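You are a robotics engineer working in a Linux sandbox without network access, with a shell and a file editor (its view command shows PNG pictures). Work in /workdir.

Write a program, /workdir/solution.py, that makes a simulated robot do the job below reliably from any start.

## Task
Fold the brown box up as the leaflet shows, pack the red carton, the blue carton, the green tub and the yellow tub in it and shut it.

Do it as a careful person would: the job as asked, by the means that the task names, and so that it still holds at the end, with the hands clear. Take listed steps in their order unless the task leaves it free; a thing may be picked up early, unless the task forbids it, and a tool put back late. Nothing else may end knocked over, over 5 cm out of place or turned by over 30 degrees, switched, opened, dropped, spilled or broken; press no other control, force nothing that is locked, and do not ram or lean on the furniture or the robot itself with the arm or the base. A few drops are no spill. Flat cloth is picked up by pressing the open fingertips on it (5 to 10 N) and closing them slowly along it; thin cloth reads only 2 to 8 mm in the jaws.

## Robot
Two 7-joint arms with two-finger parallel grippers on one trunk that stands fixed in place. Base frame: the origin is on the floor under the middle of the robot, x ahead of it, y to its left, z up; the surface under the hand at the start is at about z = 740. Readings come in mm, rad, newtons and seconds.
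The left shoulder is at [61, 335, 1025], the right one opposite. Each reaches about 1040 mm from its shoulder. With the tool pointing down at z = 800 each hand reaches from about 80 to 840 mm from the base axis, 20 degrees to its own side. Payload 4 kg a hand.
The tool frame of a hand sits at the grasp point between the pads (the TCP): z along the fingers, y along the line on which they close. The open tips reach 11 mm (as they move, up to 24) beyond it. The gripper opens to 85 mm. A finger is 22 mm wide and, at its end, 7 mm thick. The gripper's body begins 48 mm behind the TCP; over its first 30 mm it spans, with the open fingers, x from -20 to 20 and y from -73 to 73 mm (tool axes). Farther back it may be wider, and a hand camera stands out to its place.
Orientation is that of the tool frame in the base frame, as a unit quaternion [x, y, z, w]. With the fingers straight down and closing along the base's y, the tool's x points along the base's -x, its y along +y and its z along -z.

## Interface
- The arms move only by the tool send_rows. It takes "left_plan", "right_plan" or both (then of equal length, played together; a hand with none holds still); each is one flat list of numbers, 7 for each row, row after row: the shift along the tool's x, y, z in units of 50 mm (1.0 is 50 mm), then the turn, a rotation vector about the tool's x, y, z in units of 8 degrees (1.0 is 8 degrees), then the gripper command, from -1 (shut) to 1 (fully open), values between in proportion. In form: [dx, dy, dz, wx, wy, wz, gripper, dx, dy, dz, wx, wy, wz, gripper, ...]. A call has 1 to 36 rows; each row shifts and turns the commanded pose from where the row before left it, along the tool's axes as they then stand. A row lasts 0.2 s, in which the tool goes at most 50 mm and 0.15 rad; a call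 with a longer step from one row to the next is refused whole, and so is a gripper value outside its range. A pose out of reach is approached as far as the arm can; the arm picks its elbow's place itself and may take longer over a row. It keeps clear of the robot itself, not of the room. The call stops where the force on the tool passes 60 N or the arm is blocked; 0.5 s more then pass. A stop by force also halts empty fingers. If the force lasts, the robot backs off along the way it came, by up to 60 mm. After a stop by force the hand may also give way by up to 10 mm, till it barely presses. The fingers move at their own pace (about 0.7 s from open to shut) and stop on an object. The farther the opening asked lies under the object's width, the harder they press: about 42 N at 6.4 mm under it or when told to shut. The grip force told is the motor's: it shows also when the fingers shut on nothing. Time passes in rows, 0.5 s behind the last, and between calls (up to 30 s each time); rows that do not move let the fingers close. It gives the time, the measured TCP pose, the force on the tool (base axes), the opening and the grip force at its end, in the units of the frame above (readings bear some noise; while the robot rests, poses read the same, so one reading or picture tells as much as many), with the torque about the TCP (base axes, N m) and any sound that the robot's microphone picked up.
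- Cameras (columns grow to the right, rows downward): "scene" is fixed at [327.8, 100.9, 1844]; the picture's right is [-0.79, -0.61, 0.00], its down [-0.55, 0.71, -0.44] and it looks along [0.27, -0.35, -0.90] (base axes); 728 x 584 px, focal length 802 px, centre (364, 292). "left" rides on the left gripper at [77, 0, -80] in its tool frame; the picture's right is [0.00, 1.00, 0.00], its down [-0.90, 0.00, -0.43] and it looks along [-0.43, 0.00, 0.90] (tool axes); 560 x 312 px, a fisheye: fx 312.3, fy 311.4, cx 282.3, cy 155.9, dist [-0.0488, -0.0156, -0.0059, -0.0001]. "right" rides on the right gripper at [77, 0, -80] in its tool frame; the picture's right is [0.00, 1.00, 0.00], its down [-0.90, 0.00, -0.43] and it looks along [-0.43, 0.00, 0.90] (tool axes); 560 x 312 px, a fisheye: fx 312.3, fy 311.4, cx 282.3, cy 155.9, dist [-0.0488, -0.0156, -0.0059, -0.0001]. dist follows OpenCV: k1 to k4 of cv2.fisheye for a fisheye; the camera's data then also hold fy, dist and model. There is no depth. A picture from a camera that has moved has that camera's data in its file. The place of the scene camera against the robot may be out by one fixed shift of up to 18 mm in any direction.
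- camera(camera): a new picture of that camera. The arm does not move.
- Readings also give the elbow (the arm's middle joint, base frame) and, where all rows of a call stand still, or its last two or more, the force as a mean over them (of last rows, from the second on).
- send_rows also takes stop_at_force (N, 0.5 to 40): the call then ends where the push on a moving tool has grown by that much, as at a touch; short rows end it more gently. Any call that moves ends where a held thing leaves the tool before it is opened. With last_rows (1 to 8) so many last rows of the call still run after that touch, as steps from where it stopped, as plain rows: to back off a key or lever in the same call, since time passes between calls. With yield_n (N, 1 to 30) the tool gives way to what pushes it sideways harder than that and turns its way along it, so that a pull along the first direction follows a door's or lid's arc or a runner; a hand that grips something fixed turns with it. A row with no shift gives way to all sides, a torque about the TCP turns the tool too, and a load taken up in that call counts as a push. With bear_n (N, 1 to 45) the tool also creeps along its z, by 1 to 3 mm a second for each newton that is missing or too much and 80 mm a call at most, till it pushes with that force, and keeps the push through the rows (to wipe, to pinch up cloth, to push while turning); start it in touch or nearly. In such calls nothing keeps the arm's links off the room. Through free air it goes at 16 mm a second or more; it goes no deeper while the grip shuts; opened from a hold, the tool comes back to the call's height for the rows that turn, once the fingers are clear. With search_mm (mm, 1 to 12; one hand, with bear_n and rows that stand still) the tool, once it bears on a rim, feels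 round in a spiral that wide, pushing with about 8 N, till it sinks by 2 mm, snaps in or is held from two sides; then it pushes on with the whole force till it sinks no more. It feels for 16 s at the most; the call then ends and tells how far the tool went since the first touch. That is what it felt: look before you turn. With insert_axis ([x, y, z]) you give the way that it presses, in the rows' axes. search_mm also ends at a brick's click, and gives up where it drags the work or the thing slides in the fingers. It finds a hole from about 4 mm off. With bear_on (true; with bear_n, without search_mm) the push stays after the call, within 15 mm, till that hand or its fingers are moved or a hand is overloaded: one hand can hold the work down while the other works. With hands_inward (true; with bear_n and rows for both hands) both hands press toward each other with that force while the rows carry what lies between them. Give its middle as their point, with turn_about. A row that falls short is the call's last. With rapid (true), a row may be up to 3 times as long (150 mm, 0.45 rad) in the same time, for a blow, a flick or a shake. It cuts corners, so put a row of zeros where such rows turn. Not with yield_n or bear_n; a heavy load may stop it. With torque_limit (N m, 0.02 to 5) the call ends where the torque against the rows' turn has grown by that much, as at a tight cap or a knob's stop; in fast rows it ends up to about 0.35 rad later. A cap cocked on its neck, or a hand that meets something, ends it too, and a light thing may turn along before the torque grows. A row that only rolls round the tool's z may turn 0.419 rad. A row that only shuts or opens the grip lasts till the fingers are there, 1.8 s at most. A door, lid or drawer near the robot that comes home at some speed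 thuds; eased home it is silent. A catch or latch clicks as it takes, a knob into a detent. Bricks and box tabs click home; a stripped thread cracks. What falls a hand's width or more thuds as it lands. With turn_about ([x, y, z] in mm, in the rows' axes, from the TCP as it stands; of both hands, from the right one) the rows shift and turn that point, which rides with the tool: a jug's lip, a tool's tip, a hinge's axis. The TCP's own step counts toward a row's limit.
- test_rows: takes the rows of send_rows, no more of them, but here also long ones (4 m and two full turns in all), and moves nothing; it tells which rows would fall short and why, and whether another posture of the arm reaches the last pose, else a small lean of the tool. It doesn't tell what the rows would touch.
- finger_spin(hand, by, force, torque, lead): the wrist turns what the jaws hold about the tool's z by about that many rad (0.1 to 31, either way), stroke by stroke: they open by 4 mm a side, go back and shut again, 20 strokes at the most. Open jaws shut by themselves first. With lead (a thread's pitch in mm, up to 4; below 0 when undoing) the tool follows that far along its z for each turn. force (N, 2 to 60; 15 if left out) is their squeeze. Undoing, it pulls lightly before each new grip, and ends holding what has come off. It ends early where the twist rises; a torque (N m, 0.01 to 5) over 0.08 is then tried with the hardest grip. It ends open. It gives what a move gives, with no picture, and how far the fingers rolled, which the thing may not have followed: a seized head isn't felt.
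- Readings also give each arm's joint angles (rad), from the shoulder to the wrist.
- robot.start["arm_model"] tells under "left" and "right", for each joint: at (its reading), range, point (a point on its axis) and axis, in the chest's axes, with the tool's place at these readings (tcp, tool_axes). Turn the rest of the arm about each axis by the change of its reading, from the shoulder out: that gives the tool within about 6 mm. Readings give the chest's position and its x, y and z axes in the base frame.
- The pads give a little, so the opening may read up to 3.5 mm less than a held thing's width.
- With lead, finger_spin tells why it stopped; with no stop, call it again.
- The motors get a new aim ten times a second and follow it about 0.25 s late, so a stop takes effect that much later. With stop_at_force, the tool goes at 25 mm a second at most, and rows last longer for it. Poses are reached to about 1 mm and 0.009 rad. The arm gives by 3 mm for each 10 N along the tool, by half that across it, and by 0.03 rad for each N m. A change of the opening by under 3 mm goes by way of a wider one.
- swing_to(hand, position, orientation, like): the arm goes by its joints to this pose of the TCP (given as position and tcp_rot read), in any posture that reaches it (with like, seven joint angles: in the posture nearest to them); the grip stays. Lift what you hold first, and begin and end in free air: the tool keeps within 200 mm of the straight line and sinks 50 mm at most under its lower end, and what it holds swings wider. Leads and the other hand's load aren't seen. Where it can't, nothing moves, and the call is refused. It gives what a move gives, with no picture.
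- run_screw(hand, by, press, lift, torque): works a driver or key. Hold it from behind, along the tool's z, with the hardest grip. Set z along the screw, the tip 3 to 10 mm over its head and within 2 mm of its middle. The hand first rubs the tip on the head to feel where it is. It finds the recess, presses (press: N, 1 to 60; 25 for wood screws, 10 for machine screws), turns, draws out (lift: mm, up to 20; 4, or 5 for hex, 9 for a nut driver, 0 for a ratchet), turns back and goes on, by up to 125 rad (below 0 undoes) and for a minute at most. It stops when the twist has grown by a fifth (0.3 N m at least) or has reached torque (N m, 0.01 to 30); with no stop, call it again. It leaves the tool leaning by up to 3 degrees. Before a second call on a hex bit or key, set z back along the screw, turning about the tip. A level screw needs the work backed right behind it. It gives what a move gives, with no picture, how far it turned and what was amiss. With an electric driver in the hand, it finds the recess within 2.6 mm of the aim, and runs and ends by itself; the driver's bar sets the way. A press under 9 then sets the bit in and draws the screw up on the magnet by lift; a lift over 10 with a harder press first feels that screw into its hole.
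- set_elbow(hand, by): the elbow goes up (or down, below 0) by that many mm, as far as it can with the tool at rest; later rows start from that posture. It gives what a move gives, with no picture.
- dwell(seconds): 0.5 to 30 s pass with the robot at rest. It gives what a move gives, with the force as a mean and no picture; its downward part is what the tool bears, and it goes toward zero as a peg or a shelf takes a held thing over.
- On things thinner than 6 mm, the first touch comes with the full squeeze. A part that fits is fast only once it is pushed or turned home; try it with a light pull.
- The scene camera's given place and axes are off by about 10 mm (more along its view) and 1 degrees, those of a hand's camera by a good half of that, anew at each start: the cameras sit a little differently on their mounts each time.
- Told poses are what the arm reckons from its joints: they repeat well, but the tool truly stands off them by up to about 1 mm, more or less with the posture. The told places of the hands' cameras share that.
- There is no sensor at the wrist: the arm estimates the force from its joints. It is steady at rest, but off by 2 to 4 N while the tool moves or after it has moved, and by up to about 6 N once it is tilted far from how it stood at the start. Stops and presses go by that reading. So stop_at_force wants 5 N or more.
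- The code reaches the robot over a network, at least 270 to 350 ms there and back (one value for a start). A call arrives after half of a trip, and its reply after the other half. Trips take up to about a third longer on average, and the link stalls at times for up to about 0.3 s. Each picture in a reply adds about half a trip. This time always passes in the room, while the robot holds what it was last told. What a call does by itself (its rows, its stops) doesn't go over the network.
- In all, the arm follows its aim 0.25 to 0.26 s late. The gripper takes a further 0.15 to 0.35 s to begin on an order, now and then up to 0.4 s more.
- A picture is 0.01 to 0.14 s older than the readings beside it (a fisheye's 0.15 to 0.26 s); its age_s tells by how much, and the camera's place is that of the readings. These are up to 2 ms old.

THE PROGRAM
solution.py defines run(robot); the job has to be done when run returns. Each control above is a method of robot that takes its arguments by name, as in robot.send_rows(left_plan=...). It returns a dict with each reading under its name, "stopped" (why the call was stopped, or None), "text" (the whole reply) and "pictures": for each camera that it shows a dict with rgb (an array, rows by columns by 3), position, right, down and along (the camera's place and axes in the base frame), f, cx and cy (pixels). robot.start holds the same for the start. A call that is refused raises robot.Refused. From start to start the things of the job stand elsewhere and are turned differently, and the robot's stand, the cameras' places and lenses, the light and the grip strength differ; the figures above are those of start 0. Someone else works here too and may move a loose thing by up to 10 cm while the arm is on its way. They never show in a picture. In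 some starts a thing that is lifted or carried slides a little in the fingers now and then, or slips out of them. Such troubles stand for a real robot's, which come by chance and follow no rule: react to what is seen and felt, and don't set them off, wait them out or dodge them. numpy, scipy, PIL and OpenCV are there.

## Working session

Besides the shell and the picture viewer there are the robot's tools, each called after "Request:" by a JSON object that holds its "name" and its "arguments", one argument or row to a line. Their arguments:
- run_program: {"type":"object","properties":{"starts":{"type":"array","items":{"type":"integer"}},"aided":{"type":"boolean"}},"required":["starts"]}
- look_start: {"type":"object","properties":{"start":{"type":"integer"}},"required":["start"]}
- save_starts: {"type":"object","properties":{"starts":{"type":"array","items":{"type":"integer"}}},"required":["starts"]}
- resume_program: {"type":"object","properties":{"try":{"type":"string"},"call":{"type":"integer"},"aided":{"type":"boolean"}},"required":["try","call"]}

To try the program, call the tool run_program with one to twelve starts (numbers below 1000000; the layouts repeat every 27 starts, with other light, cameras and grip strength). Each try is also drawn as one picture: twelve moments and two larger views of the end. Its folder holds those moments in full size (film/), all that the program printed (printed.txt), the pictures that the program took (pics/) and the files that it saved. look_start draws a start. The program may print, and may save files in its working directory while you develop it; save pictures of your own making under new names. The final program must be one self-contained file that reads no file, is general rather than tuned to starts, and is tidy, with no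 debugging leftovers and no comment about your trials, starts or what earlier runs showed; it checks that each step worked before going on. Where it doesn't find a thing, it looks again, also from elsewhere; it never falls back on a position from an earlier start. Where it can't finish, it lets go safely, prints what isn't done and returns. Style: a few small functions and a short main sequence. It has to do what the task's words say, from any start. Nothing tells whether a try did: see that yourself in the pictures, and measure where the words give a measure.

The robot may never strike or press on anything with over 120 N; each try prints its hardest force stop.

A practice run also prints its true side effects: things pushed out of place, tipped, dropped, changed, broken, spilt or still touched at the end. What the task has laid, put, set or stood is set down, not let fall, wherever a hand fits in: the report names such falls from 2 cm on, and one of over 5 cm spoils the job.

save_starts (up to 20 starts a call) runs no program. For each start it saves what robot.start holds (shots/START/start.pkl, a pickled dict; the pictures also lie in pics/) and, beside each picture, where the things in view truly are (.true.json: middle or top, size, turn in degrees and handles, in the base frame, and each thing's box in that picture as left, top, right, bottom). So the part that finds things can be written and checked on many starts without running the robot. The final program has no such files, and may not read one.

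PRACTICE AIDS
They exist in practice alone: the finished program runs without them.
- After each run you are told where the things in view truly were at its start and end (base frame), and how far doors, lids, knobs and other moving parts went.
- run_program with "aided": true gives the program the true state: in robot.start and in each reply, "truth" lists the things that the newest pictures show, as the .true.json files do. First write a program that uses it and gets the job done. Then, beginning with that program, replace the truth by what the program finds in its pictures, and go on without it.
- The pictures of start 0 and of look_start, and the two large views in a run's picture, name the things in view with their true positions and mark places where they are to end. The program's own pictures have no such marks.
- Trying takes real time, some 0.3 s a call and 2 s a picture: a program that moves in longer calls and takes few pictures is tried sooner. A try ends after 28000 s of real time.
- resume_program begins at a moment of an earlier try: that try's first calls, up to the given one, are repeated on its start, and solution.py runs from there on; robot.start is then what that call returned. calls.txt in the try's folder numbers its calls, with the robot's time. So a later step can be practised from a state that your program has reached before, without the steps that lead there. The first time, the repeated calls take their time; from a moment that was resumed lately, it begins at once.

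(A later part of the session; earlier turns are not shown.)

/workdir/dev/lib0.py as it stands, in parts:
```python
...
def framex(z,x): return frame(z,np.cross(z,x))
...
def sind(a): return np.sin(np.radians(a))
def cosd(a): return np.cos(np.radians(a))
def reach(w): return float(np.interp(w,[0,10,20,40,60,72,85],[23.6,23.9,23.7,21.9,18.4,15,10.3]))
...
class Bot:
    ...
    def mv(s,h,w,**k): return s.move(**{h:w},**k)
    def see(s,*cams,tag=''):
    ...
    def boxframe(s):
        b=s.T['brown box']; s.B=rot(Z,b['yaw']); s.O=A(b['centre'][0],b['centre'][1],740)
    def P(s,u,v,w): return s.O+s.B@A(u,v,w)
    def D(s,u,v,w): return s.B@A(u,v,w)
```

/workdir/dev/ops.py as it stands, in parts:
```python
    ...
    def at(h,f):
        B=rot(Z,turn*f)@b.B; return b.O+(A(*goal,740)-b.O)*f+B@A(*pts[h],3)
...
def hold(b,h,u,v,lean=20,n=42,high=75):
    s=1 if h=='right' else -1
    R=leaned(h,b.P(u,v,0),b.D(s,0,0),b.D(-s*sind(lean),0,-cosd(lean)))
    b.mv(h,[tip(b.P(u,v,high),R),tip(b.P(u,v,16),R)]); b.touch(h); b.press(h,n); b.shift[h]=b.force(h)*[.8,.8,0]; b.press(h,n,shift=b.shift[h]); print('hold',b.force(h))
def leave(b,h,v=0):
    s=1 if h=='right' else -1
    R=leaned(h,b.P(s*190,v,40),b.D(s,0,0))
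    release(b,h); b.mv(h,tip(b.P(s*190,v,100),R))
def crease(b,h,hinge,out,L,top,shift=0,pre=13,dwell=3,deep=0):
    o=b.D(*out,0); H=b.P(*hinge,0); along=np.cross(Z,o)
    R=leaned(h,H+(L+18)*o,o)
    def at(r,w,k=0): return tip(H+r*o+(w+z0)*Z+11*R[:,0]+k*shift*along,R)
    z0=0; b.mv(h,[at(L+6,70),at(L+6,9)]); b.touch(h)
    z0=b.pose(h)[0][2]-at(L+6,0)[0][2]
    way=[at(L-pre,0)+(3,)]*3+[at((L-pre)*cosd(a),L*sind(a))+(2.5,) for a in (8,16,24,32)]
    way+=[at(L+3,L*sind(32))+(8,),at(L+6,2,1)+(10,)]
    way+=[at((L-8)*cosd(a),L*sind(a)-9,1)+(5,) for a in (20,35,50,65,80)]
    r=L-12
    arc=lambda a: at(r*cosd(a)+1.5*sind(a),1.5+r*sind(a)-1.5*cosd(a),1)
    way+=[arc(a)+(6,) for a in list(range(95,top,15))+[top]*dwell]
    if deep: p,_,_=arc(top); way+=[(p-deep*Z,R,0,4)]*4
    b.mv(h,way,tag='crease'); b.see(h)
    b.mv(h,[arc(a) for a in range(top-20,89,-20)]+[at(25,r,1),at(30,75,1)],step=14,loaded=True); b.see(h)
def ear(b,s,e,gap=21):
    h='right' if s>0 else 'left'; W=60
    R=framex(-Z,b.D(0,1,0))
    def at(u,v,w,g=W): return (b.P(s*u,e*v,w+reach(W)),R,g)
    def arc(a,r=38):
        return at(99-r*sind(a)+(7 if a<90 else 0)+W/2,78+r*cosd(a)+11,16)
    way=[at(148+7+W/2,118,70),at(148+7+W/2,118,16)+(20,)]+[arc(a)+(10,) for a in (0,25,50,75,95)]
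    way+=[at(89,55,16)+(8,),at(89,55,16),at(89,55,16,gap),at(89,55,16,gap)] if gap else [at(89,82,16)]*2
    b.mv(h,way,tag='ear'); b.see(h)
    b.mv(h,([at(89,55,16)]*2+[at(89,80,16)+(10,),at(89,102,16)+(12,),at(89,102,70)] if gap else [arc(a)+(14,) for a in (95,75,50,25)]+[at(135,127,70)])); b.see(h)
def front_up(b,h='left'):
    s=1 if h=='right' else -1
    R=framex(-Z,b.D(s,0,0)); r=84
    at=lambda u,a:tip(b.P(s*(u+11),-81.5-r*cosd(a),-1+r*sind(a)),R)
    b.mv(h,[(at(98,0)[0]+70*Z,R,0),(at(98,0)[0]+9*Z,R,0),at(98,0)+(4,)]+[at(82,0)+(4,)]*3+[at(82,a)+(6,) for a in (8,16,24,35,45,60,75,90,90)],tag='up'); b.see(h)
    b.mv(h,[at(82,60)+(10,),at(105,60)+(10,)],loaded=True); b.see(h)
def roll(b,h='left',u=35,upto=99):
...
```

Request:
{"name": "resume_program", "arguments": {
  "try": "023_start0",
  "call": 73,
  "aided": true
}}

```text
start 0: the program ran to its end; ended at 239 s after 26 calls; force stops 0; side effects: ox box is still touched; ox box inner is still touched; picture: runs/025_start0/film.png
truly, at the start (base frame, mm): brown box middle [587.0, -235.0, 741.0], turned -82.0 degrees; red carton middle [726.0, 82.0, 756.0], turned -54.0 degrees; brown box inside top [589.0, -235.0, 743.0], turned -82.0 degrees; blue carton middle [640.0, -41.0, 756.0], turned 77.0 degrees; green tub middle [454.0, -489.0, 756.0], turned 27.0 degrees; yellow tub middle [631.0, -500.0, 756.0], turned 78.0 degrees; brown box right front ear middle [499.0, -368.0, 741.0], turned to -0.0 degrees (shut 90.0, open 0.0); brown box right side middle [605.0, -353.0, 741.0], turned to 0.0 degrees (shut 90.0, open 0.0); pivot pin middle [707.0, 462.0, 749.0], turned -90.0 degrees; brown box front wall middle [484.0, -250.0, 741.0], turned to -0.0 degrees (shut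 90.0, open 0.0); brown box wall top middle [458.0, -254.0, 741.0], turned to -0.0 degrees (shut 90.0, open 0.0); brown box inner wall middle [433.0, -258.0, 741.0], turned to 0.0 degrees (shut 90.0, open 0.0); ball knob middle [715.0, 392.0, 754.0], turned -90.0 degrees; brown box right back ear middle [707.0, -337.0, 741.0], turned to 0.0 degrees (shut 90.0, open 0.0); red lever middle [775.0, 517.0, 756.0], turned -93.0 degrees; brown box back wall middle [690.0, -220.0, 741.0], turned to -0.0 degrees (shut 90.0, open 0.0)
truly, at the end (base frame, mm): brown box middle [520.0, -193.0, 741.0], turned -84.0 degrees; red carton middle [660.0, -641.0, 756.0], turned -90.0 degrees; brown box inside top [522.0, -193.0, 743.0], turned -84.0 degrees; blue carton middle [532.0, -621.0, 756.0], turned 0.0 degrees; green tub middle [454.0, -489.0, 756.0], turned 27.0 degrees; yellow tub middle [631.0, -500.0, 756.0], turned 78.0 degrees; brown box inner wall middle [478.0, -197.0, 790.0], turned to 12.4 degrees (shut 90.0, open 0.0); brown box right back ear middle [609.0, -263.0, 770.0], turned to 83.5 degrees (shut 90.0, open 0.0); brown box wall top middle [453.0, -200.0, 786.0], turned to 56.7 degrees (shut 90.0, open 0.0); brown box back wall middle [624.0, -182.0, 741.0], turned to 0.3 degrees (shut 90.0, open 0.0); brown box left front ear middle [458.0, -109.0, 767.0], turned to 151.3 degrees (shut 90.0, open 0.0); brown box front wall middle [445.0, -201.0, 764.0], turned to 103.9 degrees (shut 90.0, open 0.0); brown box right side middle [531.0, -296.0, 763.0], turned to 72.3 degrees (shut 90.0, open 0.0); brown box left side middle [510.0, -90.0, 763.0], turned to 72.6 degrees (shut 90.0, open 0.0); brown box right front ear middle [477.0, -288.0, 767.0], turned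 to 151.5 degrees (shut 90.0, open 0.0); brown box left back ear middle [592.0, -106.0, 770.0], turned to 85.1 degrees (shut 90.0, open 0.0)
truly, parts that move: brown box right front ear turns from 90 (shut) to 0 (open) degrees: -0 at the start, -0 to 151.5 on the way, 151.5 at the end; brown box right side turns from 90 (shut) to 0 (open) degrees: 0 at the start, 0 to 83.4 on the way, 72.3 at the end; brown box front wall turns from 90 (shut) to 0 (open) degrees: -0 at the start, -0 to 104.2 on the way, 103.9 at the end; brown box wall top turns from 90 (shut) to 0 (open) degrees: -0 at the start, -0 to 56.7 on the way, 56.7 at the end; brown box inner wall turns from 90 (shut) to 0 (open) degrees: 0 at the start, 0 to 12.4 on the way, 12.4 at the end; brown box right back ear turns from 90 (shut) to 0 (open) degrees: 0 at the start, 0 to 83.6 on the way, 83.5 at the end; brown box back wall turns from 90 (shut) to 0 (open) degrees: -0 at the start, -0 to 0.3 on the way, 0.3 at the end; brown box left side turns from 90 (shut) to 0 (open) degrees: 83.4 at the start, 70 to 83.4 on the way, 72.6 at the end
#74  seen: lb_ear=85 lf_ear=81 l_side=83 rb_ear=84 rf_ear=82 r_side=83 ([522.0, -192.0, 741.0], -85.0, 0)
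#75  seen:  ([522.0, -192.0, 741.0], -85.0, 0)
hold [ 2.6  1.9 39.3]
#82  seen:  ([521.0, -190.0, 741.0], -85.0, 0)
#84 t=218.0 up | l e[-2.3  5.1 -2. ] 1d w0 Fl[-2  7  2] Fr[ 0 -1 42] 
#85  seen: f_wall=86 i_wall=4 lf_ear=89 rf_ear=89 w_top=6 ([520.0, -193.0, 741.0], -84.0, 0)
#87  seen: f_wall=42 i_wall=1 lf_ear=82 rf_ear=82 w_top=1 ([520.0, -193.0, 741.0], -84.0, 0)
#89 t=228.0 roll | l e[ 0.4 -0.6 -0.7] 0d w0 Fl[-3  0  0] Fr[ 1  0 43] 
#90  seen: f_wall=90 i_wall=3 lf_ear=90 l_side=81 rf_ear=90 r_side=81 w_top=4 ([520.0, -193.0, 741.0], -84.0, 0)
#91 t=230.4 roll | l e[-2.8 -0.7 -0.8] 0d w0 Fl[-5 -1  3] Fr[ 1  0 42] 
#92  seen: f_wall=98 i_wall=11 lf_ear=129 l_side=75 rf_ear=144 r_side=79 w_top=16 ([520.0, -193.0, 741.0], -84.0, 0)
#93 t=233.0 roll | l e[ 0.6 -0.4  2.1] 0d w0 Fl[-3  0  6] Fr[ 2  0 42] 
#94  seen: f_wall=103 lf_ear=144 l_side=70 rf_ear=147 r_side=71 w_top=53 ([520.0, -193.0, 741.0], -84.0, 0)
#95 t=235.4 roll | l e[ 1.7 -0.6 25.2] 0d w0 Fl[-12  10  40] Fr[ 3  0 41] 
#96  seen: lf_ear=148 l_side=72 ([520.0, -193.0, 741.0], -84.0, 0)
#97  seen: rf_ear=149 w_top=55 ([520.0, -193.0, 741.0], -84.0, 0)
#99  seen: lf_ear=151 rf_ear=151 w_top=56 ([520.0, -193.0, 741.0], -84.0, 0)
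```

```bash
cd /workdir/dev; python - <<'E'
s=open('ops.py').read()
s=s.replace("""at(30,75,1)],step=14,loaded=True); b.see(h)
""","""at(30,75,1)],step=14,loaded=True); b.see(h); return at,arc
""")
open('ops.py','w').write(s)
E
cat > e10.py <<'E'
def run(robot):
    b=Bot(robot,23); b.quiet=True
    b.see('scene'); b.boxframe()
    hold(b,'left',-45,0); b.see('right'); b.boxframe(); at,arc=crease(b,'right',(96.5,0),(1,0),45,170,dwell=1,deep=12)
    h='right'
    robot.dwell(seconds=20); b.see(h,tag='after 20 s')
    for deep,wait,r in ((12,15,33),(20,0,38),(28,0,38),(28,0,38)):
        way=[at(20,70),at(20,36)]+[arc(a)+(8,) for a in (80,100,120,140,160)]+[at(-r,6)+(4,)]+[at(-r,8.7-deep)+(4,)]*4
        b.mv(h,way,tag=f'deep {deep} {wait} {r}'); b.see(h)
        if wait: robot.dwell(seconds=wait); b.see(h,tag='waited')
        b.mv(h,[at(-r,8)+(6,)]+[arc(a) for a in range(150,89,-20)]+[at(25,33),at(30,75)],step=14,loaded=True); b.shown={}; b.see(h,tag='rest')
    robot.dwell(seconds=30); b.shown={}; b.see(h,tag='after 30 s')
E
cat lib0.py ops.py e10.py > ../solution.py
```

```text
(no output)
```

Request:
{"name": "resume_program", "arguments": {
  "try": "012_start0",
  "call": 23,
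  "aided": true
}}

```text
start 0: the program ran to its end; ended at 204 s after 35 calls; force stops 2, the hardest at 65 N; side effects: ox box is still touched; picture: runs/026_start0/film.png
truly, at the start (base frame, mm): brown box middle [587.0, -235.0, 741.0], turned -82.0 degrees; red carton middle [726.0, 82.0, 756.0], turned -54.0 degrees; brown box inside top [589.0, -235.0, 743.0], turned -82.0 degrees; blue carton middle [640.0, -41.0, 756.0], turned 77.0 degrees; green tub middle [454.0, -489.0, 756.0], turned 27.0 degrees; yellow tub middle [631.0, -500.0, 756.0], turned 78.0 degrees; brown box right front ear middle [499.0, -368.0, 741.0], turned to -0.0 degrees (shut 90.0, open 0.0); brown box right side middle [605.0, -353.0, 741.0], turned to 0.0 degrees (shut 90.0, open 0.0); pivot pin middle [707.0, 462.0, 749.0], turned -90.0 degrees; brown box front wall middle [484.0, -250.0, 741.0], turned to -0.0 degrees (shut 90.0, open 0.0); brown box wall top middle [458.0, -254.0, 741.0], turned to -0.0 degrees (shut 90.0, open 0.0); brown box inner wall middle [433.0, -258.0, 741.0], turned to 0.0 degrees (shut 90.0, open 0.0); ball knob middle [715.0, 392.0, 754.0], turned -90.0 degrees; brown box right back ear middle [707.0, -337.0, 741.0], turned to 0.0 degrees (shut 90.0, open 0.0); red lever middle [775.0, 517.0, 756.0], turned -93.0 degrees; brown box back wall middle [690.0, -220.0, 741.0], turned to -0.0 degrees (shut 90.0, open 0.0)
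truly, at the end (base frame, mm): brown box middle [524.0, -185.0, 741.0], turned -84.0 degrees; red carton middle [660.0, -641.0, 756.0], turned -90.0 degrees; blue carton middle [532.0, -621.0, 756.0], turned 0.0 degrees; green tub middle [454.0, -489.0, 756.0], turned 27.0 degrees; yellow tub middle [631.0, -500.0, 756.0], turned 78.0 degrees; brown box left side middle [512.0, -67.0, 742.0], turned to 0.2 degrees (shut 90.0, open 0.0); brown box right side middle [533.0, -279.0, 764.0], turned to 97.0 degrees (shut 90.0, open 0.0); brown box front wall middle [420.0, -196.0, 742.0], turned to 0.1 degrees (shut 90.0, open 0.0); brown box right front ear middle [438.0, -309.0, 766.0], turned to -45.2 degrees (shut 90.0, open 0.0); brown box back wall middle [628.0, -175.0, 742.0], turned to 0.0 degrees (shut 90.0, open 0.0); brown box right back ear middle [631.0, -287.0, 766.0], turned to -45.3 degrees (shut 90.0, open 0.0); brown box left back ear middle [615.0, -57.0, 742.0], turned to 0.4 degrees (shut 90.0, open 0.0); brown box left front ear middle [406.0, -78.0, 742.0], turned to 0.1 degrees (shut 90.0, open 0.0); brown box wall top middle [395.0, -198.0, 742.0], turned to -0.0 degrees (shut 90.0, open 0.0); brown box inner wall middle [369.0, -201.0, 742.0], turned to -0.0 degrees (shut 90.0, open 0.0); brown box lid middle [726.0, -165.0, 742.0], turned to -0.0 degrees (shut 90.0, open 0.0)
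truly, parts that move: brown box right front ear turns from 90 (shut) to 0 (open) degrees: -0 at the start, -78.9 to -0 on the way, -45.2 at the end; brown box right side turns from 90 (shut) to 0 (open) degrees: 0 at the start, 0 to 162.1 on the way, 97 at the end; brown box front wall turns from 90 (shut) to 0 (open) degrees: -0 at the start, -0 to 0.2 on the way, 0.1 at the end; brown box wall top turns from 90 (shut) to 0 (open) degrees: -0 at the start, -0 to -0 on the way, -0 at the end; brown box inner wall turns from 90 (shut) to 0 (open) degrees: 0 at the start, 0 to 0 on the way, -0 at the end; brown box right back ear turns from 90 (shut) to 0 (open) degrees: 0 at the start, -78.9 to 0.3 on the way, -45.3 at the end; brown box back wall turns from 90 (shut) to 0 (open) degrees: -0 at the start, -0 to 0.3 on the way, 0 at the end; brown box left side turns from 90 (shut) to 0 (open) degrees: -0.2 at the start, -0.2 to 0.2 on the way, 0.2 at the end
#24  seen:  ([520.0, -190.0, 742.0], -85.0, 0)
hold [ 0.9 -2.2 38.7]
#29  seen:  ([521.0, -191.0, 741.0], -85.0, 0)
#33 t=91.1 crease Fl[ 0 -1 40] | r e[ 0.3 -0.5 15.7] 1d w0 Fr[-7 -2 30] 
#34  seen: rb_ear=-79 rf_ear=-79 r_side=161 ([521.0, -190.0, 741.0], -85.0, 0)
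#36  seen: rb_ear=-39 rf_ear=-39 r_side=86 ([521.0, -190.0, 741.0], -85.0, 0)
#37 after 20 s seen:  ([521.0, -190.0, 741.0], -85.0, 0)
#38 t=122.1 deep 12 15 33 Fl[ 1 -1 40] | r e[-0.2 -1.1 15.8] 0d w0 Fr[-9 -4 32] 
#39  seen: rb_ear=-79 rf_ear=-79 r_side=161 ([521.0, -190.0, 741.0], -85.0, 0)
#40 waited seen:  ([521.0, -189.0, 741.0], -85.0, 0)
#42 rest seen: rb_ear=-45 rf_ear=-45 r_side=97 ([521.0, -189.0, 741.0], -85.0, 0)
#43 t=148.0 deep 20 0 38 Fl[ 2 -1 40] | r e[ 1.  -5.5 23.1] 0d w0 Fr[-11 -12  47] 
#44  seen: rb_ear=-79 rf_ear=-79 r_side=162 ([521.0, -189.0, 741.0], -84.0, 0)
#46 rest seen: rb_ear=-45 rf_ear=-45 r_side=97 ([521.0, -189.0, 741.0], -84.0, 0)
#47 t=158.1 deep 28 0 38 Fl[-1  0  6] | r e[ 1.3 -6.1 33.9] 1d w0 Fr[-5 -1  9] stops so far: 1, the hardest at 65 N stopped in row 23 (right hand): the force on the tool passed its limit at 65 N (the readings are from after the stop); the commanded pose is now the measured one
#48  seen: rb_ear=-71 rf_ear=-71 r_side=158 ([522.0, -188.0, 741.0], -84.0, 0)
#49 t=162.0  Fl[-1  0  6] | r e[ 0.6 -0.  -3.9] 0d w0 Fr[0 1 1] stops so far: 1, the hardest at 65 N
#50 rest seen: rb_ear=-45 rf_ear=-45 r_side=97 ([522.0, -188.0, 741.0], -84.0, 0)
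#51 t=167.9 deep 28 0 38 Fl[0 1 5] | r e[ 2.6 -4.  33.4] 1d w0 Fr[-2 -1  8] stops so far: 2, the hardest at 65 N stopped in row 23 (right hand): the force on the tool passed its limit at 64 N (the readings are from after the stop); the commanded pose is now the measured one
#52  seen: rb_ear=-70 rf_ear=-70 r_side=158 ([524.0, -185.0, 741.0], -84.0, 0)
#53 t=171.8  Fl[0 1 5] | r e[-0.6  0.2 -3.3] 0d w0 Fr[0 1 0] stops so far: 2, the hardest at 65 N
#54 rest seen: rb_ear=-45 rf_ear=-45 r_side=97 ([524.0, -185.0, 741.0], -84.0, 0)
#55 after 30 s seen: rb_ear=-45 rf_ear=-45 r_side=97 ([524.0, -185.0, 741.0], -84.0, 0)
```

```bash
cd /workdir/dev; python - <<'E'
s=open('ops.py').read()
s=s.replace("def crease(b,h,hinge,out,L,top,shift=0,pre=13,dwell=3,deep=0):","def crease(b,h,hinge,out,L,top,shift=0,pre=13,dwell=3,deep=0,wait=4):")
s=s.replace("way+=[(p-deep*Z,R,0,4)]*4","way+=[(p-deep*Z,R,0,4)]*wait")
s=s.replace("148+7+W/2","152+7+W/2")
open('ops.py','w').write(s)
E
cat > e10.py <<'E'
def run(robot):
    b=Bot(robot,23); b.quiet=True
    b.see('scene'); b.boxframe()
    hold(b,'right',45,0); b.see('left'); b.boxframe(); crease(b,'left',(-96.5,0),(-1,0),45,170,dwell=1,deep=12,wait=24)
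    leave(b,'right'); hold(b,'left',-45,0); b.see('right'); b.boxframe(); crease(b,'right',(96.5,0),(1,0),45,170,dwell=1,deep=12,wait=34)
    ear(b,1,1); ear(b,1,-1,28)
    leave(b,'left'); hold(b,'right',25,45); b.see('left'); b.boxframe()
    ear(b,-1,1); ear(b,-1,-1,28); b.see('scene'); b.boxframe()
    front_up(b); b.boxframe(); roll(b); b.see('scene')
E
cat lib0.py ops.py e10.py > ../solution.py
```

```text
(no output)
```

Request:
{"name": "resume_program", "arguments": {
  "try": "012_start0",
  "call": 23,
  "aided": true
}}

```text
start 0: the program ran to its end; ended at 250 s after 77 calls; force stops 0; side effects: ox box is still touched; picture: runs/027_start0/film.png
truly, at the start (base frame, mm): brown box middle [587.0, -235.0, 741.0], turned -82.0 degrees; red carton middle [726.0, 82.0, 756.0], turned -54.0 degrees; brown box inside top [589.0, -235.0, 743.0], turned -82.0 degrees; blue carton middle [640.0, -41.0, 756.0], turned 77.0 degrees; green tub middle [454.0, -489.0, 756.0], turned 27.0 degrees; yellow tub middle [631.0, -500.0, 756.0], turned 78.0 degrees; brown box right front ear middle [499.0, -368.0, 741.0], turned to -0.0 degrees (shut 90.0, open 0.0); brown box right side middle [605.0, -353.0, 741.0], turned to 0.0 degrees (shut 90.0, open 0.0); pivot pin middle [707.0, 462.0, 749.0], turned -90.0 degrees; brown box front wall middle [484.0, -250.0, 741.0], turned to -0.0 degrees (shut 90.0, open 0.0); brown box wall top middle [458.0, -254.0, 741.0], turned to -0.0 degrees (shut 90.0, open 0.0); brown box inner wall middle [433.0, -258.0, 741.0], turned to 0.0 degrees (shut 90.0, open 0.0); ball knob middle [715.0, 392.0, 754.0], turned -90.0 degrees; brown box right back ear middle [707.0, -337.0, 741.0], turned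 to 0.0 degrees (shut 90.0, open 0.0); red lever middle [775.0, 517.0, 756.0], turned -93.0 degrees; brown box back wall middle [690.0, -220.0, 741.0], turned to -0.0 degrees (shut 90.0, open 0.0)
truly, at the end (base frame, mm): brown box middle [545.0, -188.0, 741.0], turned -85.0 degrees; red carton middle [660.0, -641.0, 756.0], turned -90.0 degrees; brown box inside top [547.0, -188.0, 743.0], turned -85.0 degrees; blue carton middle [532.0, -621.0, 756.0], turned 0.0 degrees; green tub middle [454.0, -489.0, 756.0], turned 27.0 degrees; yellow tub middle [631.0, -500.0, 756.0], turned 78.0 degrees; brown box left front ear middle [448.0, -125.0, 764.0], turned to 61.8 degrees (shut 90.0, open 0.0); brown box front wall middle [442.0, -197.0, 742.0], turned to 1.0 degrees (shut 90.0, open 0.0); brown box right side middle [554.0, -285.0, 764.0], turned to 86.6 degrees (shut 90.0, open 0.0); brown box wall top middle [416.0, -200.0, 742.0], turned to 1.0 degrees (shut 90.0, open 0.0); brown box back wall middle [649.0, -179.0, 742.0], turned to 0.5 degrees (shut 90.0, open 0.0); brown box left side middle [537.0, -92.0, 764.0], turned to 91.2 degrees (shut 90.0, open 0.0); brown box inner wall middle [391.0, -202.0, 744.0], turned to 0.9 degrees (shut 90.0, open 0.0); brown box right back ear middle [654.0, -291.0, 763.0], turned to -35.8 degrees (shut 90.0, open 0.0); brown box left back ear middle [620.0, -110.0, 763.0], turned to 84.1 degrees (shut 90.0, open 0.0); brown box right front ear middle [448.0, -293.0, 764.0], turned to 4.7 degrees (shut 90.0, open 0.0)
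truly, parts that move: brown box right front ear turns from 90 (shut) to 0 (open) degrees: -0 at the start, -78.9 to 16.1 on the way, 4.7 at the end; brown box right side turns from 90 (shut) to 0 (open) degrees: 0 at the start, 0 to 161.4 on the way, 86.6 at the end; brown box front wall turns from 90 (shut) to 0 (open) degrees: -0 at the start, -0 to 1 on the way, 1 at the end; brown box wall top turns from 90 (shut) to 0 (open) degrees: -0 at the start, -0.5 to 1.1 on the way, 1 at the end; brown box inner wall turns from 90 (shut) to 0 (open) degrees: 0 at the start, 0 to 1.6 on the way, 0.9 at the end; brown box right back ear turns from 90 (shut) to 0 (open) degrees: 0 at the start, -78.9 to 0.4 on the way, -35.8 at the end; brown box back wall turns from 90 (shut) to 0 (open) degrees: -0 at the start, -0 to 0.5 on the way, 0.5 at the end; brown box left side turns from 90 (shut) to 0 (open) degrees: -0.2 at the start, -0.2 to 161.1 on the way, 91.2 at the end
: lb_ear=-79 lf_ear=-79 l_side=161 ([521.0, -191.0, 741.0], -85.0, 0)
#37  seen: lb_ear=-44 lf_ear=-44 l_side=94 ([521.0, -191.0, 741.0], -85.0, 0)
hold [ 2.8 -2.1 38.9]
#44  seen:  ([523.0, -193.0, 741.0], -85.0, 0)
#49 t=136.0 crease Fl[ 2  0 40] | r e[ 0.9  0.5 15.6] 1d w0 Fr[-7 -2 29] 
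#50  seen: rb_ear=-79 rf_ear=-79 r_side=161 ([523.0, -191.0, 741.0], -85.0, 0)
#52  seen: rb_ear=-45 rf_ear=-45 r_side=96 ([523.0, -191.0, 741.0], -85.0, 0)
#54 t=153.9 ear Fl[ 1  1 41] | r e[ 1.2 -0.8  3. ] 0d w35 Fr[2 0 5] 
#55  seen: r_side=89 ([523.0, -191.0, 741.0], -85.0, 0)
#57  seen: rb_ear=-35 r_side=96 ([523.0, -191.0, 741.0], -85.0, 0)
#58 t=169.4 ear Fl[ 9  5 41] | r e[-8.  -4.5 -0.6] 1d w36 Fr[-14  -5   4] 
#59  seen: i_wall=2 rf_ear=16 ([538.0, -185.0, 741.0], -81.0, 0)
#61  seen: rf_ear=5 r_side=90 ([539.0, -185.0, 741.0], -79.0, 0)
hold [ 1.2  1.8 40.6]
#68  seen:  ([534.0, -188.0, 741.0], -79.0, 0)
#69 t=196.7 ear | l e[-0.6  0.1  0. ] 0d w22 Fl[ 2 -1  2] Fr[ 1  2 41] 
#70  seen: lb_ear=156 l_side=89 ([534.0, -188.0, 741.0], -79.0, 0)
#72  seen: lb_ear=84 ([534.0, -188.0, 741.0], -79.0, 0)
#73 t=208.0 ear | l e[0.7 1.  1. ] 0d w28 Fl[0 0 2] Fr[11  1 41] 
#74  seen: lf_ear=117 l_side=92 ([549.0, -187.0, 741.0], -86.0, 0)
#76  seen: lf_ear=62 ([549.0, -187.0, 741.0], -86.0, 0)
#77  seen:  ([549.0, -187.0, 741.0], -86.0, 0)
#79 t=223.4 up | l e[ 0.2 -0.5 -1.4] 0d w0 Fl[ 1 -2  1] Fr[ 7 -1 43] 
#80  seen: r_side=87 ([547.0, -188.0, 741.0], -85.0, 0)
#82  seen:  ([546.0, -188.0, 741.0], -85.0, 0)
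#84 t=233.5 roll | l e[-0.1  0.6 -0.5] 0d w0 Fl[0 0 2] Fr[ 8 -1 44] 
#85  seen:  ([546.0, -188.0, 741.0], -85.0, 0)
#86 t=236.0 roll | l e[ 0.3  0.5 -0.3] 0d w0 Fl[-1  0  2] Fr[ 8 -1 44] 
#87  seen:  ([546.0, -188.0, 741.0], -85.0, 0)
#88 t=238.6 roll | l e[ 0.4 -0.2  0.1] 0d w0 Fl[0 0 1] Fr[ 8  0 44] 
#89  seen:  ([546.0, -188.0, 741.0], -85.0, 0)
#90 t=241.1 roll | l e[ 0.6  0.8 -0.4] 0d w0 Fl[2 0 2] Fr[ 8 -1 43] 
#91  seen:  ([546.0, -188.0, 741.0], -85.0, 0)
#92 t=243.2 roll | l e[ 0.2  0.2 -0.5] 0d w0 Fl[2 0 1] Fr[ 8 -1 42] 
#93  seen:  ([546.0, -188.0, 741.0], -85.0, 0)
#94 t=245.3 roll | l e[ 0.6  0.6 -0.1] 0d w0 Fl[1 0 1] Fr[ 7 -1 42] 
#95  seen:  ([546.0, -188.0, 741.0], -85.0, 0)
#96 t=247.4 roll | l e[ 0.9 -0.2 -0.1] 0d w0 Fl[ 1 -1  2] Fr[ 7  0 43] 
#97  seen:  ([546.0, -188.0, 741.0], -85.0, 0)
#98 t=249.4 roll | l e[ 0.   0.4 -0.4] 0d w0 Fl[2 0 1] Fr[ 7  0 42] 
#99  seen:  ([545.0, -188.0, 741.0], -85.0, 0)
#100  seen:  ([545.0, -188.0, 741.0], -85.0, 0)
```

```bash
cd /workdir; cut -c1-170 runs/027_start0/printed.txt | head -30
```

```text
#24  seen:  ([520.0, -190.0, 742.0], -85.0, 0)
hold [-0.2  0.8 41.6]
#29  seen:  ([520.0, -190.0, 741.0], -85.0, 0)
#34 t=95.3 crease | l e[ 1.3  1.4 15.7] 0d w0 Fl[-6  8 25] Fr[ 1 -1 42] 
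#35  seen: lb_ear=-79 lf_ear=-79 l_side=161 ([521.0, -191.0, 741.0], -85.0, 0)
#37  seen: lb_ear=-44 lf_ear=-44 l_side=94 ([521.0, -191.0, 741.0], -85.0, 0)
hold [ 2.8 -2.1 38.9]
#44  seen:  ([523.0, -193.0, 741.0], -85.0, 0)
#49 t=136.0 crease Fl[ 2  0 40] | r e[ 0.9  0.5 15.6] 1d w0 Fr[-7 -2 29] 
#50  seen: rb_ear=-79 rf_ear=-79 r_side=161 ([523.0, -191.0, 741.0], -85.0, 0)
#52  seen: rb_ear=-45 rf_ear=-45 r_side=96 ([523.0, -191.0, 741.0], -85.0, 0)
#54 t=153.9 ear Fl[ 1  1 41] | r e[ 1.2 -0.8  3. ] 0d w35 Fr[2 0 5] 
#55  seen: r_side=89 ([523.0, -191.0, 741.0], -85.0, 0)
#57  seen: rb_ear=-35 r_side=96 ([523.0, -191.0, 741.0], -85.0, 0)
#58 t=169.4 ear Fl[ 9  5 41] | r e[-8.  -4.5 -0.6] 1d w36 Fr[-14  -5   4] 
#59  seen: i_wall=2 rf_ear=16 ([538.0, -185.0, 741.0], -81.0, 0)
#61  seen: rf_ear=5 r_side=90 ([539.0, -185.0, 741.0], -79.0, 0)
hold [ 1.2  1.8 40.6]
#68  seen:  ([534.0, -188.0, 741.0], -79.0, 0)
#69 t=196.7 ear | l e[-0.6  0.1  0. ] 0d w22 Fl[ 2 -1  2] Fr[ 1  2 41] 
#70  seen: lb_ear=156 l_side=89 ([534.0, -188.0, 741.0], -79.0, 0)
#72  seen: lb_ear=84 ([534.0, -188.0, 741.0], -79.0, 0)
#73 t=208.0 ear | l e[0.7 1.  1. ] 0d w28 Fl[0 0 2] Fr[11  1 41] 
#74  seen: lf_ear=117 l_side=92 ([549.0, -187.0, 741.0], -86.0, 0)
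#76  seen: lf_ear=62 ([549.0, -187.0, 741.0], -86.0, 0)
#77  seen:  ([549.0, -187.0, 741.0], -86.0, 0)
#79 t=223.4 up | l e[ 0.2 -0.5 -1.4] 0d w0 Fl[ 1 -2  1] Fr[ 7 -1 43] 
#80  seen: r_side=87 ([547.0, -188.0, 741.0], -85.0, 0)
#82  seen:  ([546.0, -188.0, 741.0], -85.0, 0)
#84 t=233.5 roll | l e[-0.1  0.6 -0.5] 0d w0 Fl[0 0 2] Fr[ 8 -1 44] 
```

```bash
cd /workdir/dev; python - <<'E'
s=open('ops.py').read()
i=s.index('def ear('); j=s.index('def front_up')
s=s[:i]+'''def ear(b,s,e,gap=21):
    h='right' if s>0 else 'left'; W=60
    R=framex(-Z,b.D(0,1,0))
    def at(u,v,w=11,g=W): return (b.P(s*(u+W/2-0),e*v,w+reach(W))-b.D(s*W,0,0),R,g)
    def arc(a,w=11,r=38):
        off=1.5+3.5*abs(cosd(a))+11*abs(sind(a))
        return (b.P(s*(96.5-r*sind(a)+off*cosd(a)-3.5-W/2),e*(78+r*cosd(a)+off*sind(a)),w+reach(W)),R,W)
    def inner(u,v,w=11,g=W): return (b.P(s*(u+W/2),e*v,w+reach(W)),R,g)
    print(b.B.T@(arc(95)[0]-b.O))
    return
'''+s[j:]
E
grep -n "def ear" -A 10 ops.py
```

```text
63:def ear(b,s,e,gap=21):
64-    h='right' if s>0 else 'left'; W=60
65-    R=framex(-Z,b.D(0,1,0))
66-    def at(u,v,w,g=W): return (b.P(s*u,e*v,w+reach(W)),R,g)
67-    def arc(a,r=38):
68-        return at(99-r*sind(a)+(7 if a<90 else 0)+W/2,78+r*cosd(a)+11,16)
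69-    way=[at(152+7+W/2,118,70),at(152+7+W/2,118,16)+(20,)]+[arc(a)+(10,) for a in (0,25,50,75,95)]
70-    way+=[at(89,55,16)+(8,),at(89,55,16),at(89,55,16,gap),at(89,55,16,gap)] if gap else [at(89,82,16)]*2
71-    b.mv(h,way,tag='ear'); b.see(h)
72-    b.mv(h,([at(89,55,16)]*2+[at(89,80,16)+(10,),at(89,102,16)+(12,),at(89,102,70)] if gap else [arc(a)+(14,) for a in (95,75,50,25)]+[at(135,127,70)])); b.see(h)
73-def front_up(b,h='left'):
```

```bash
cd /workdir/dev; python - <<'E'
s=open('ops.py').read()
i=s.index('def ear('); j=s.index('def front_up')
s=s[:i]+'''def ear(b,s,e,gap=21):
    h='right' if s>0 else 'left'; W=60
    R=framex(-Z,b.D(0,1,0))
    def at(u,v,w=12,g=W): return (b.P(s*u,e*v,w+reach(W)),R,g)
    def arc(a,w=12,r=37):
        off=1.5+6.5*abs(cosd(a))+11*abs(sind(a))
        return at(96.5-r*sind(a)+off*cosd(a)+6.5+W/2,78+r*cosd(a)+off*sind(a),w)
    way=[arc(-65,70),arc(-65)+(20,)]+[arc(a)+(12,) for a in (-40,-15,10,35,60,85)]
    way+=[at(89,55,15)+(9,),at(89,55,15),at(89,55,15,gap),at(89,55,15,gap)]
    b.mv(h,way,tag='ear'); b.see(h)
    b.mv(h,[at(89,55,15)]*2+[at(89,80,15)+(10,),at(89,102,15)+(12,),at(89,102,70)]); b.see(h)
'''+s[j:]
open('ops.py','w').write(s)
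E
sed -i 's/wait=24/wait=10/; s/wait=34/wait=10/; s/-1,28)/-1,32)/g' e10.py; cat lib0.py ops.py e10.py > ../solution.py
```

```text
(no output)
```

Request:
{"name": "resume_program", "arguments": {
  "try": "012_start0",
  "call": 23,
  "aided": true
}}

```text
start 0: the program ran to its end; ended at 226 s after 66 calls; force stops 0; side effects: ox box is still touched; ox box inner is still touched; picture: runs/028_start0/film.png
truly, at the start (base frame, mm): brown box middle [587.0, -235.0, 741.0], turned -82.0 degrees; red carton middle [726.0, 82.0, 756.0], turned -54.0 degrees; brown box inside top [589.0, -235.0, 743.0], turned -82.0 degrees; blue carton middle [640.0, -41.0, 756.0], turned 77.0 degrees; green tub middle [454.0, -489.0, 756.0], turned 27.0 degrees; yellow tub middle [631.0, -500.0, 756.0], turned 78.0 degrees; brown box right front ear middle [499.0, -368.0, 741.0], turned to -0.0 degrees (shut 90.0, open 0.0); brown box right side middle [605.0, -353.0, 741.0], turned to 0.0 degrees (shut 90.0, open 0.0); pivot pin middle [707.0, 462.0, 749.0], turned -90.0 degrees; brown box front wall middle [484.0, -250.0, 741.0], turned to -0.0 degrees (shut 90.0, open 0.0); brown box wall top middle [458.0, -254.0, 741.0], turned to -0.0 degrees (shut 90.0, open 0.0); brown box inner wall middle [433.0, -258.0, 741.0], turned to 0.0 degrees (shut 90.0, open 0.0); ball knob middle [715.0, 392.0, 754.0], turned -90.0 degrees; brown box right back ear middle [707.0, -337.0, 741.0], turned to 0.0 degrees (shut 90.0, open 0.0); red lever middle [775.0, 517.0, 756.0], turned -93.0 degrees; brown box back wall middle [690.0, -220.0, 741.0], turned to -0.0 degrees (shut 90.0, open 0.0)
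truly, at the end (base frame, mm): brown box middle [522.0, -195.0, 741.0], turned -83.0 degrees; red carton middle [660.0, -641.0, 756.0], turned -90.0 degrees; brown box inside top [523.0, -195.0, 743.0], turned -83.0 degrees; blue carton middle [532.0, -621.0, 756.0], turned 0.0 degrees; green tub middle [454.0, -489.0, 756.0], turned 27.0 degrees; yellow tub middle [631.0, -500.0, 756.0], turned 78.0 degrees; brown box inner wall middle [471.0, -201.0, 790.0], turned to 34.3 degrees (shut 90.0, open 0.0); brown box right back ear middle [611.0, -260.0, 767.0], turned to 83.7 degrees (shut 90.0, open 0.0); brown box wall top middle [447.0, -203.0, 788.0], turned to 52.2 degrees (shut 90.0, open 0.0); brown box left front ear middle [450.0, -128.0, 767.0], turned to 119.5 degrees (shut 90.0, open 0.0); brown box back wall middle [625.0, -183.0, 741.0], turned to 0.5 degrees (shut 90.0, open 0.0); brown box front wall middle [442.0, -204.0, 764.0], turned to 93.8 degrees (shut 90.0, open 0.0); brown box right side middle [533.0, -294.0, 764.0], turned to 81.7 degrees (shut 90.0, open 0.0); brown box left side middle [510.0, -96.0, 764.0], turned to 82.1 degrees (shut 90.0, open 0.0); brown box left back ear middle [593.0, -112.0, 767.0], turned to 85.3 degrees (shut 90.0, open 0.0); brown box right front ear middle [469.0, -278.0, 767.0], turned to 125.4 degrees (shut 90.0, open 0.0)
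truly, parts that move: brown box right front ear turns from 90 (shut) to 0 (open) degrees: -0 at the start, -78.9 to 150 on the way, 125.4 at the end; brown box right side turns from 90 (shut) to 0 (open) degrees: 0 at the start, 0 to 161.3 on the way, 81.7 at the end; brown box front wall turns from 90 (shut) to 0 (open) degrees: -0 at the start, -0 to 94.2 on the way, 93.8 at the end; brown box wall top turns from 90 (shut) to 0 (open) degrees: -0 at the start, -0 to 62.4 on the way, 52.2 at the end; brown box inner wall turns from 90 (shut) to 0 (open) degrees: 0 at the start, 0 to 34.3 on the way, 34.3 at the end; brown box right back ear turns from 90 (shut) to 0 (open) degrees: 0 at the start, -78.8 to 155 on the way, 83.7 at the end; brown box back wall turns from 90 (shut) to 0 (open) degrees: -0 at the start, -0 to 0.5 on the way, 0.5 at the end; brown box left side turns from 90 (shut) to 0 (open) degrees: -0.2 at the start, -0.2 to 161.1 on the way, 82.1 at the end
#24  seen:  ([520.0, -190.0, 742.0], -85.0, 0)
hold [-0.2  0.8 41.6]
#29  seen:  ([520.0, -190.0, 741.0], -85.0, 0)
#33 t=91.7 crease | l e[ 2.1  0.3 16.2] 1d w0 Fl[-5  7 26] Fr[ 1  0 41] 
#34  seen: lb_ear=-79 lf_ear=-79 l_side=161 ([521.0, -191.0, 741.0], -85.0, 0)
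#36  seen: lb_ear=-41 lf_ear=-41 l_side=89 ([521.0, -191.0, 741.0], -85.0, 0)
hold [ 1.4 -4.4 38.2]
#43  seen:  ([523.0, -193.0, 741.0], -85.0, 0)
#47 t=127.5 crease Fl[ 1 -2 41] | r e[ 1.2 -0.4 15.6] 1d w0 Fr[-7 -2 28] 
#48  seen: rb_ear=-79 rf_ear=-79 r_side=161 ([523.0, -192.0, 741.0], -85.0, 0)
#50  seen: rb_ear=-41 rf_ear=-41 r_side=90 ([523.0, -192.0, 741.0], -85.0, 0)
#51 t=140.5 ear Fl[ 0 -1 42] | r e[0.1 0.3 0.4] 0d w21 Fr[1 1 0] 
#52  seen: rb_ear=155 r_side=86 ([523.0, -192.0, 741.0], -85.0, 0)
#54  seen: rb_ear=84 ([523.0, -192.0, 741.0], -85.0, 0)
#55 t=152.2 ear Fl[ 1 -1 42] | r e[-0.2  0.1 -1.1] 0d w32 Fr[0 1 0] 
#56  seen: rf_ear=150 r_side=88 ([523.0, -192.0, 741.0], -85.0, 0)
#58  seen: rf_ear=81 r_side=86 ([523.0, -192.0, 741.0], -85.0, 0)
hold [ 2.8  3.2 40.2]
#65  seen:  ([523.0, -191.0, 741.0], -85.0, 0)
#66 t=181.2 ear | l e[ 1.2 -0.3 -0.5] 0d w21 Fl[ 0 -1  2] Fr[ 2  2 40] 
#67  seen: lb_ear=154 l_side=87 ([523.0, -192.0, 741.0], -85.0, 0)
#69  seen: lb_ear=85 ([523.0, -192.0, 741.0], -85.0, 0)
#70 t=192.2 ear | l e[-1.2  0.6  0.4] 0d w32 Fl[ 0 -2  1] Fr[ 1  1 42] 
#71  seen: lf_ear=148 ([523.0, -192.0, 741.0], -85.0, 0)
#73  seen: lf_ear=80 ([523.0, -192.0, 741.0], -85.0, 0)
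#74  seen:  ([523.0, -192.0, 741.0], -85.0, 0)
#76 t=207.7 up | l e[-1.4  4.3 -3.4] 1d w0 Fl[-3  6 -1] Fr[ 1  0 42] 
#77  seen: f_wall=88 i_wall=4 lf_ear=89 l_side=83 rf_ear=89 r_side=84 w_top=6 ([522.0, -195.0, 741.0], -84.0, 0)
#79  seen: f_wall=44 i_wall=1 lf_ear=80 rf_ear=81 w_top=1 ([522.0, -195.0, 741.0], -83.0, 0)
#81 t=217.7 roll | l e[-0.3  0.  -0.9] 0d w0 Fl[-1  0  2] Fr[ 0 -1 42] 
#82  seen: f_wall=90 lf_ear=90 rf_ear=90 w_top=4 ([522.0, -195.0, 741.0], -83.0, 0)
#83 t=220.2 roll | l e[-2.5 -0.9  0.4] 0d w0 Fl[-5  0  3] Fr[ 0 -1 42] 
#84  seen: f_wall=94 i_wall=12 lf_ear=119 l_side=81 rf_ear=126 r_side=82 w_top=24 ([522.0, -195.0, 741.0], -83.0, 0)
#85 t=222.8 roll | l e[-1.2 -1.2  3.8] 0d w0 Fl[-5  1  7] Fr[ 1  0 42] 
#86  seen: w_top=62 ([522.0, -195.0, 741.0], -83.0, 0)
#87 t=225.2 roll | l e[-0.5 -1.1 24.4] 0d w0 Fl[-11   9  36] Fr[ 1 -1 41] 
#88  seen: i_wall=34 w_top=51 ([522.0, -195.0, 741.0], -84.0, 0)
#89  seen:  ([522.0, -195.0, 741.0], -83.0, 0)
```

```bash
cd /workdir; cut -c1-170 runs/028_start0/printed.txt | head -16
```

```text
#24  seen:  ([520.0, -190.0, 742.0], -85.0, 0)
hold [-0.2  0.8 41.6]
#29  seen:  ([520.0, -190.0, 741.0], -85.0, 0)
#33 t=91.7 crease | l e[ 2.1  0.3 16.2] 1d w0 Fl[-5  7 26] Fr[ 1  0 41] 
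#34  seen: lb_ear=-79 lf_ear=-79 l_side=161 ([521.0, -191.0, 741.0], -85.0, 0)
#36  seen: lb_ear=-41 lf_ear=-41 l_side=89 ([521.0, -191.0, 741.0], -85.0, 0)
hold [ 1.4 -4.4 38.2]
#43  seen:  ([523.0, -193.0, 741.0], -85.0, 0)
#47 t=127.5 crease Fl[ 1 -2 41] | r e[ 1.2 -0.4 15.6] 1d w0 Fr[-7 -2 28] 
#48  seen: rb_ear=-79 rf_ear=-79 r_side=161 ([523.0, -192.0, 741.0], -85.0, 0)
#50  seen: rb_ear=-41 rf_ear=-41 r_side=90 ([523.0, -192.0, 741.0], -85.0, 0)
#51 t=140.5 ear Fl[ 0 -1 42] | r e[0.1 0.3 0.4] 0d w21 Fr[1 1 0] 
#52  seen: rb_ear=155 r_side=86 ([523.0, -192.0, 741.0], -85.0, 0)
#54  seen: rb_ear=84 ([523.0, -192.0, 741.0], -85.0, 0)
#55 t=152.2 ear Fl[ 1 -1 42] | r e[-0.2  0.1 -1.1] 0d w32 Fr[0 1 0] 
#56  seen: rf_ear=150 r_side=88 ([523.0, -192.0, 741.0], -85.0, 0)
```

```bash
cd /workdir/dev; sed -i 's/wait=10/wait=26/g; s/-1,32)/-1,24)/g' e10.py; cat lib0.py ops.py e10.py > ../solution.py
```

```text
(no output)
```

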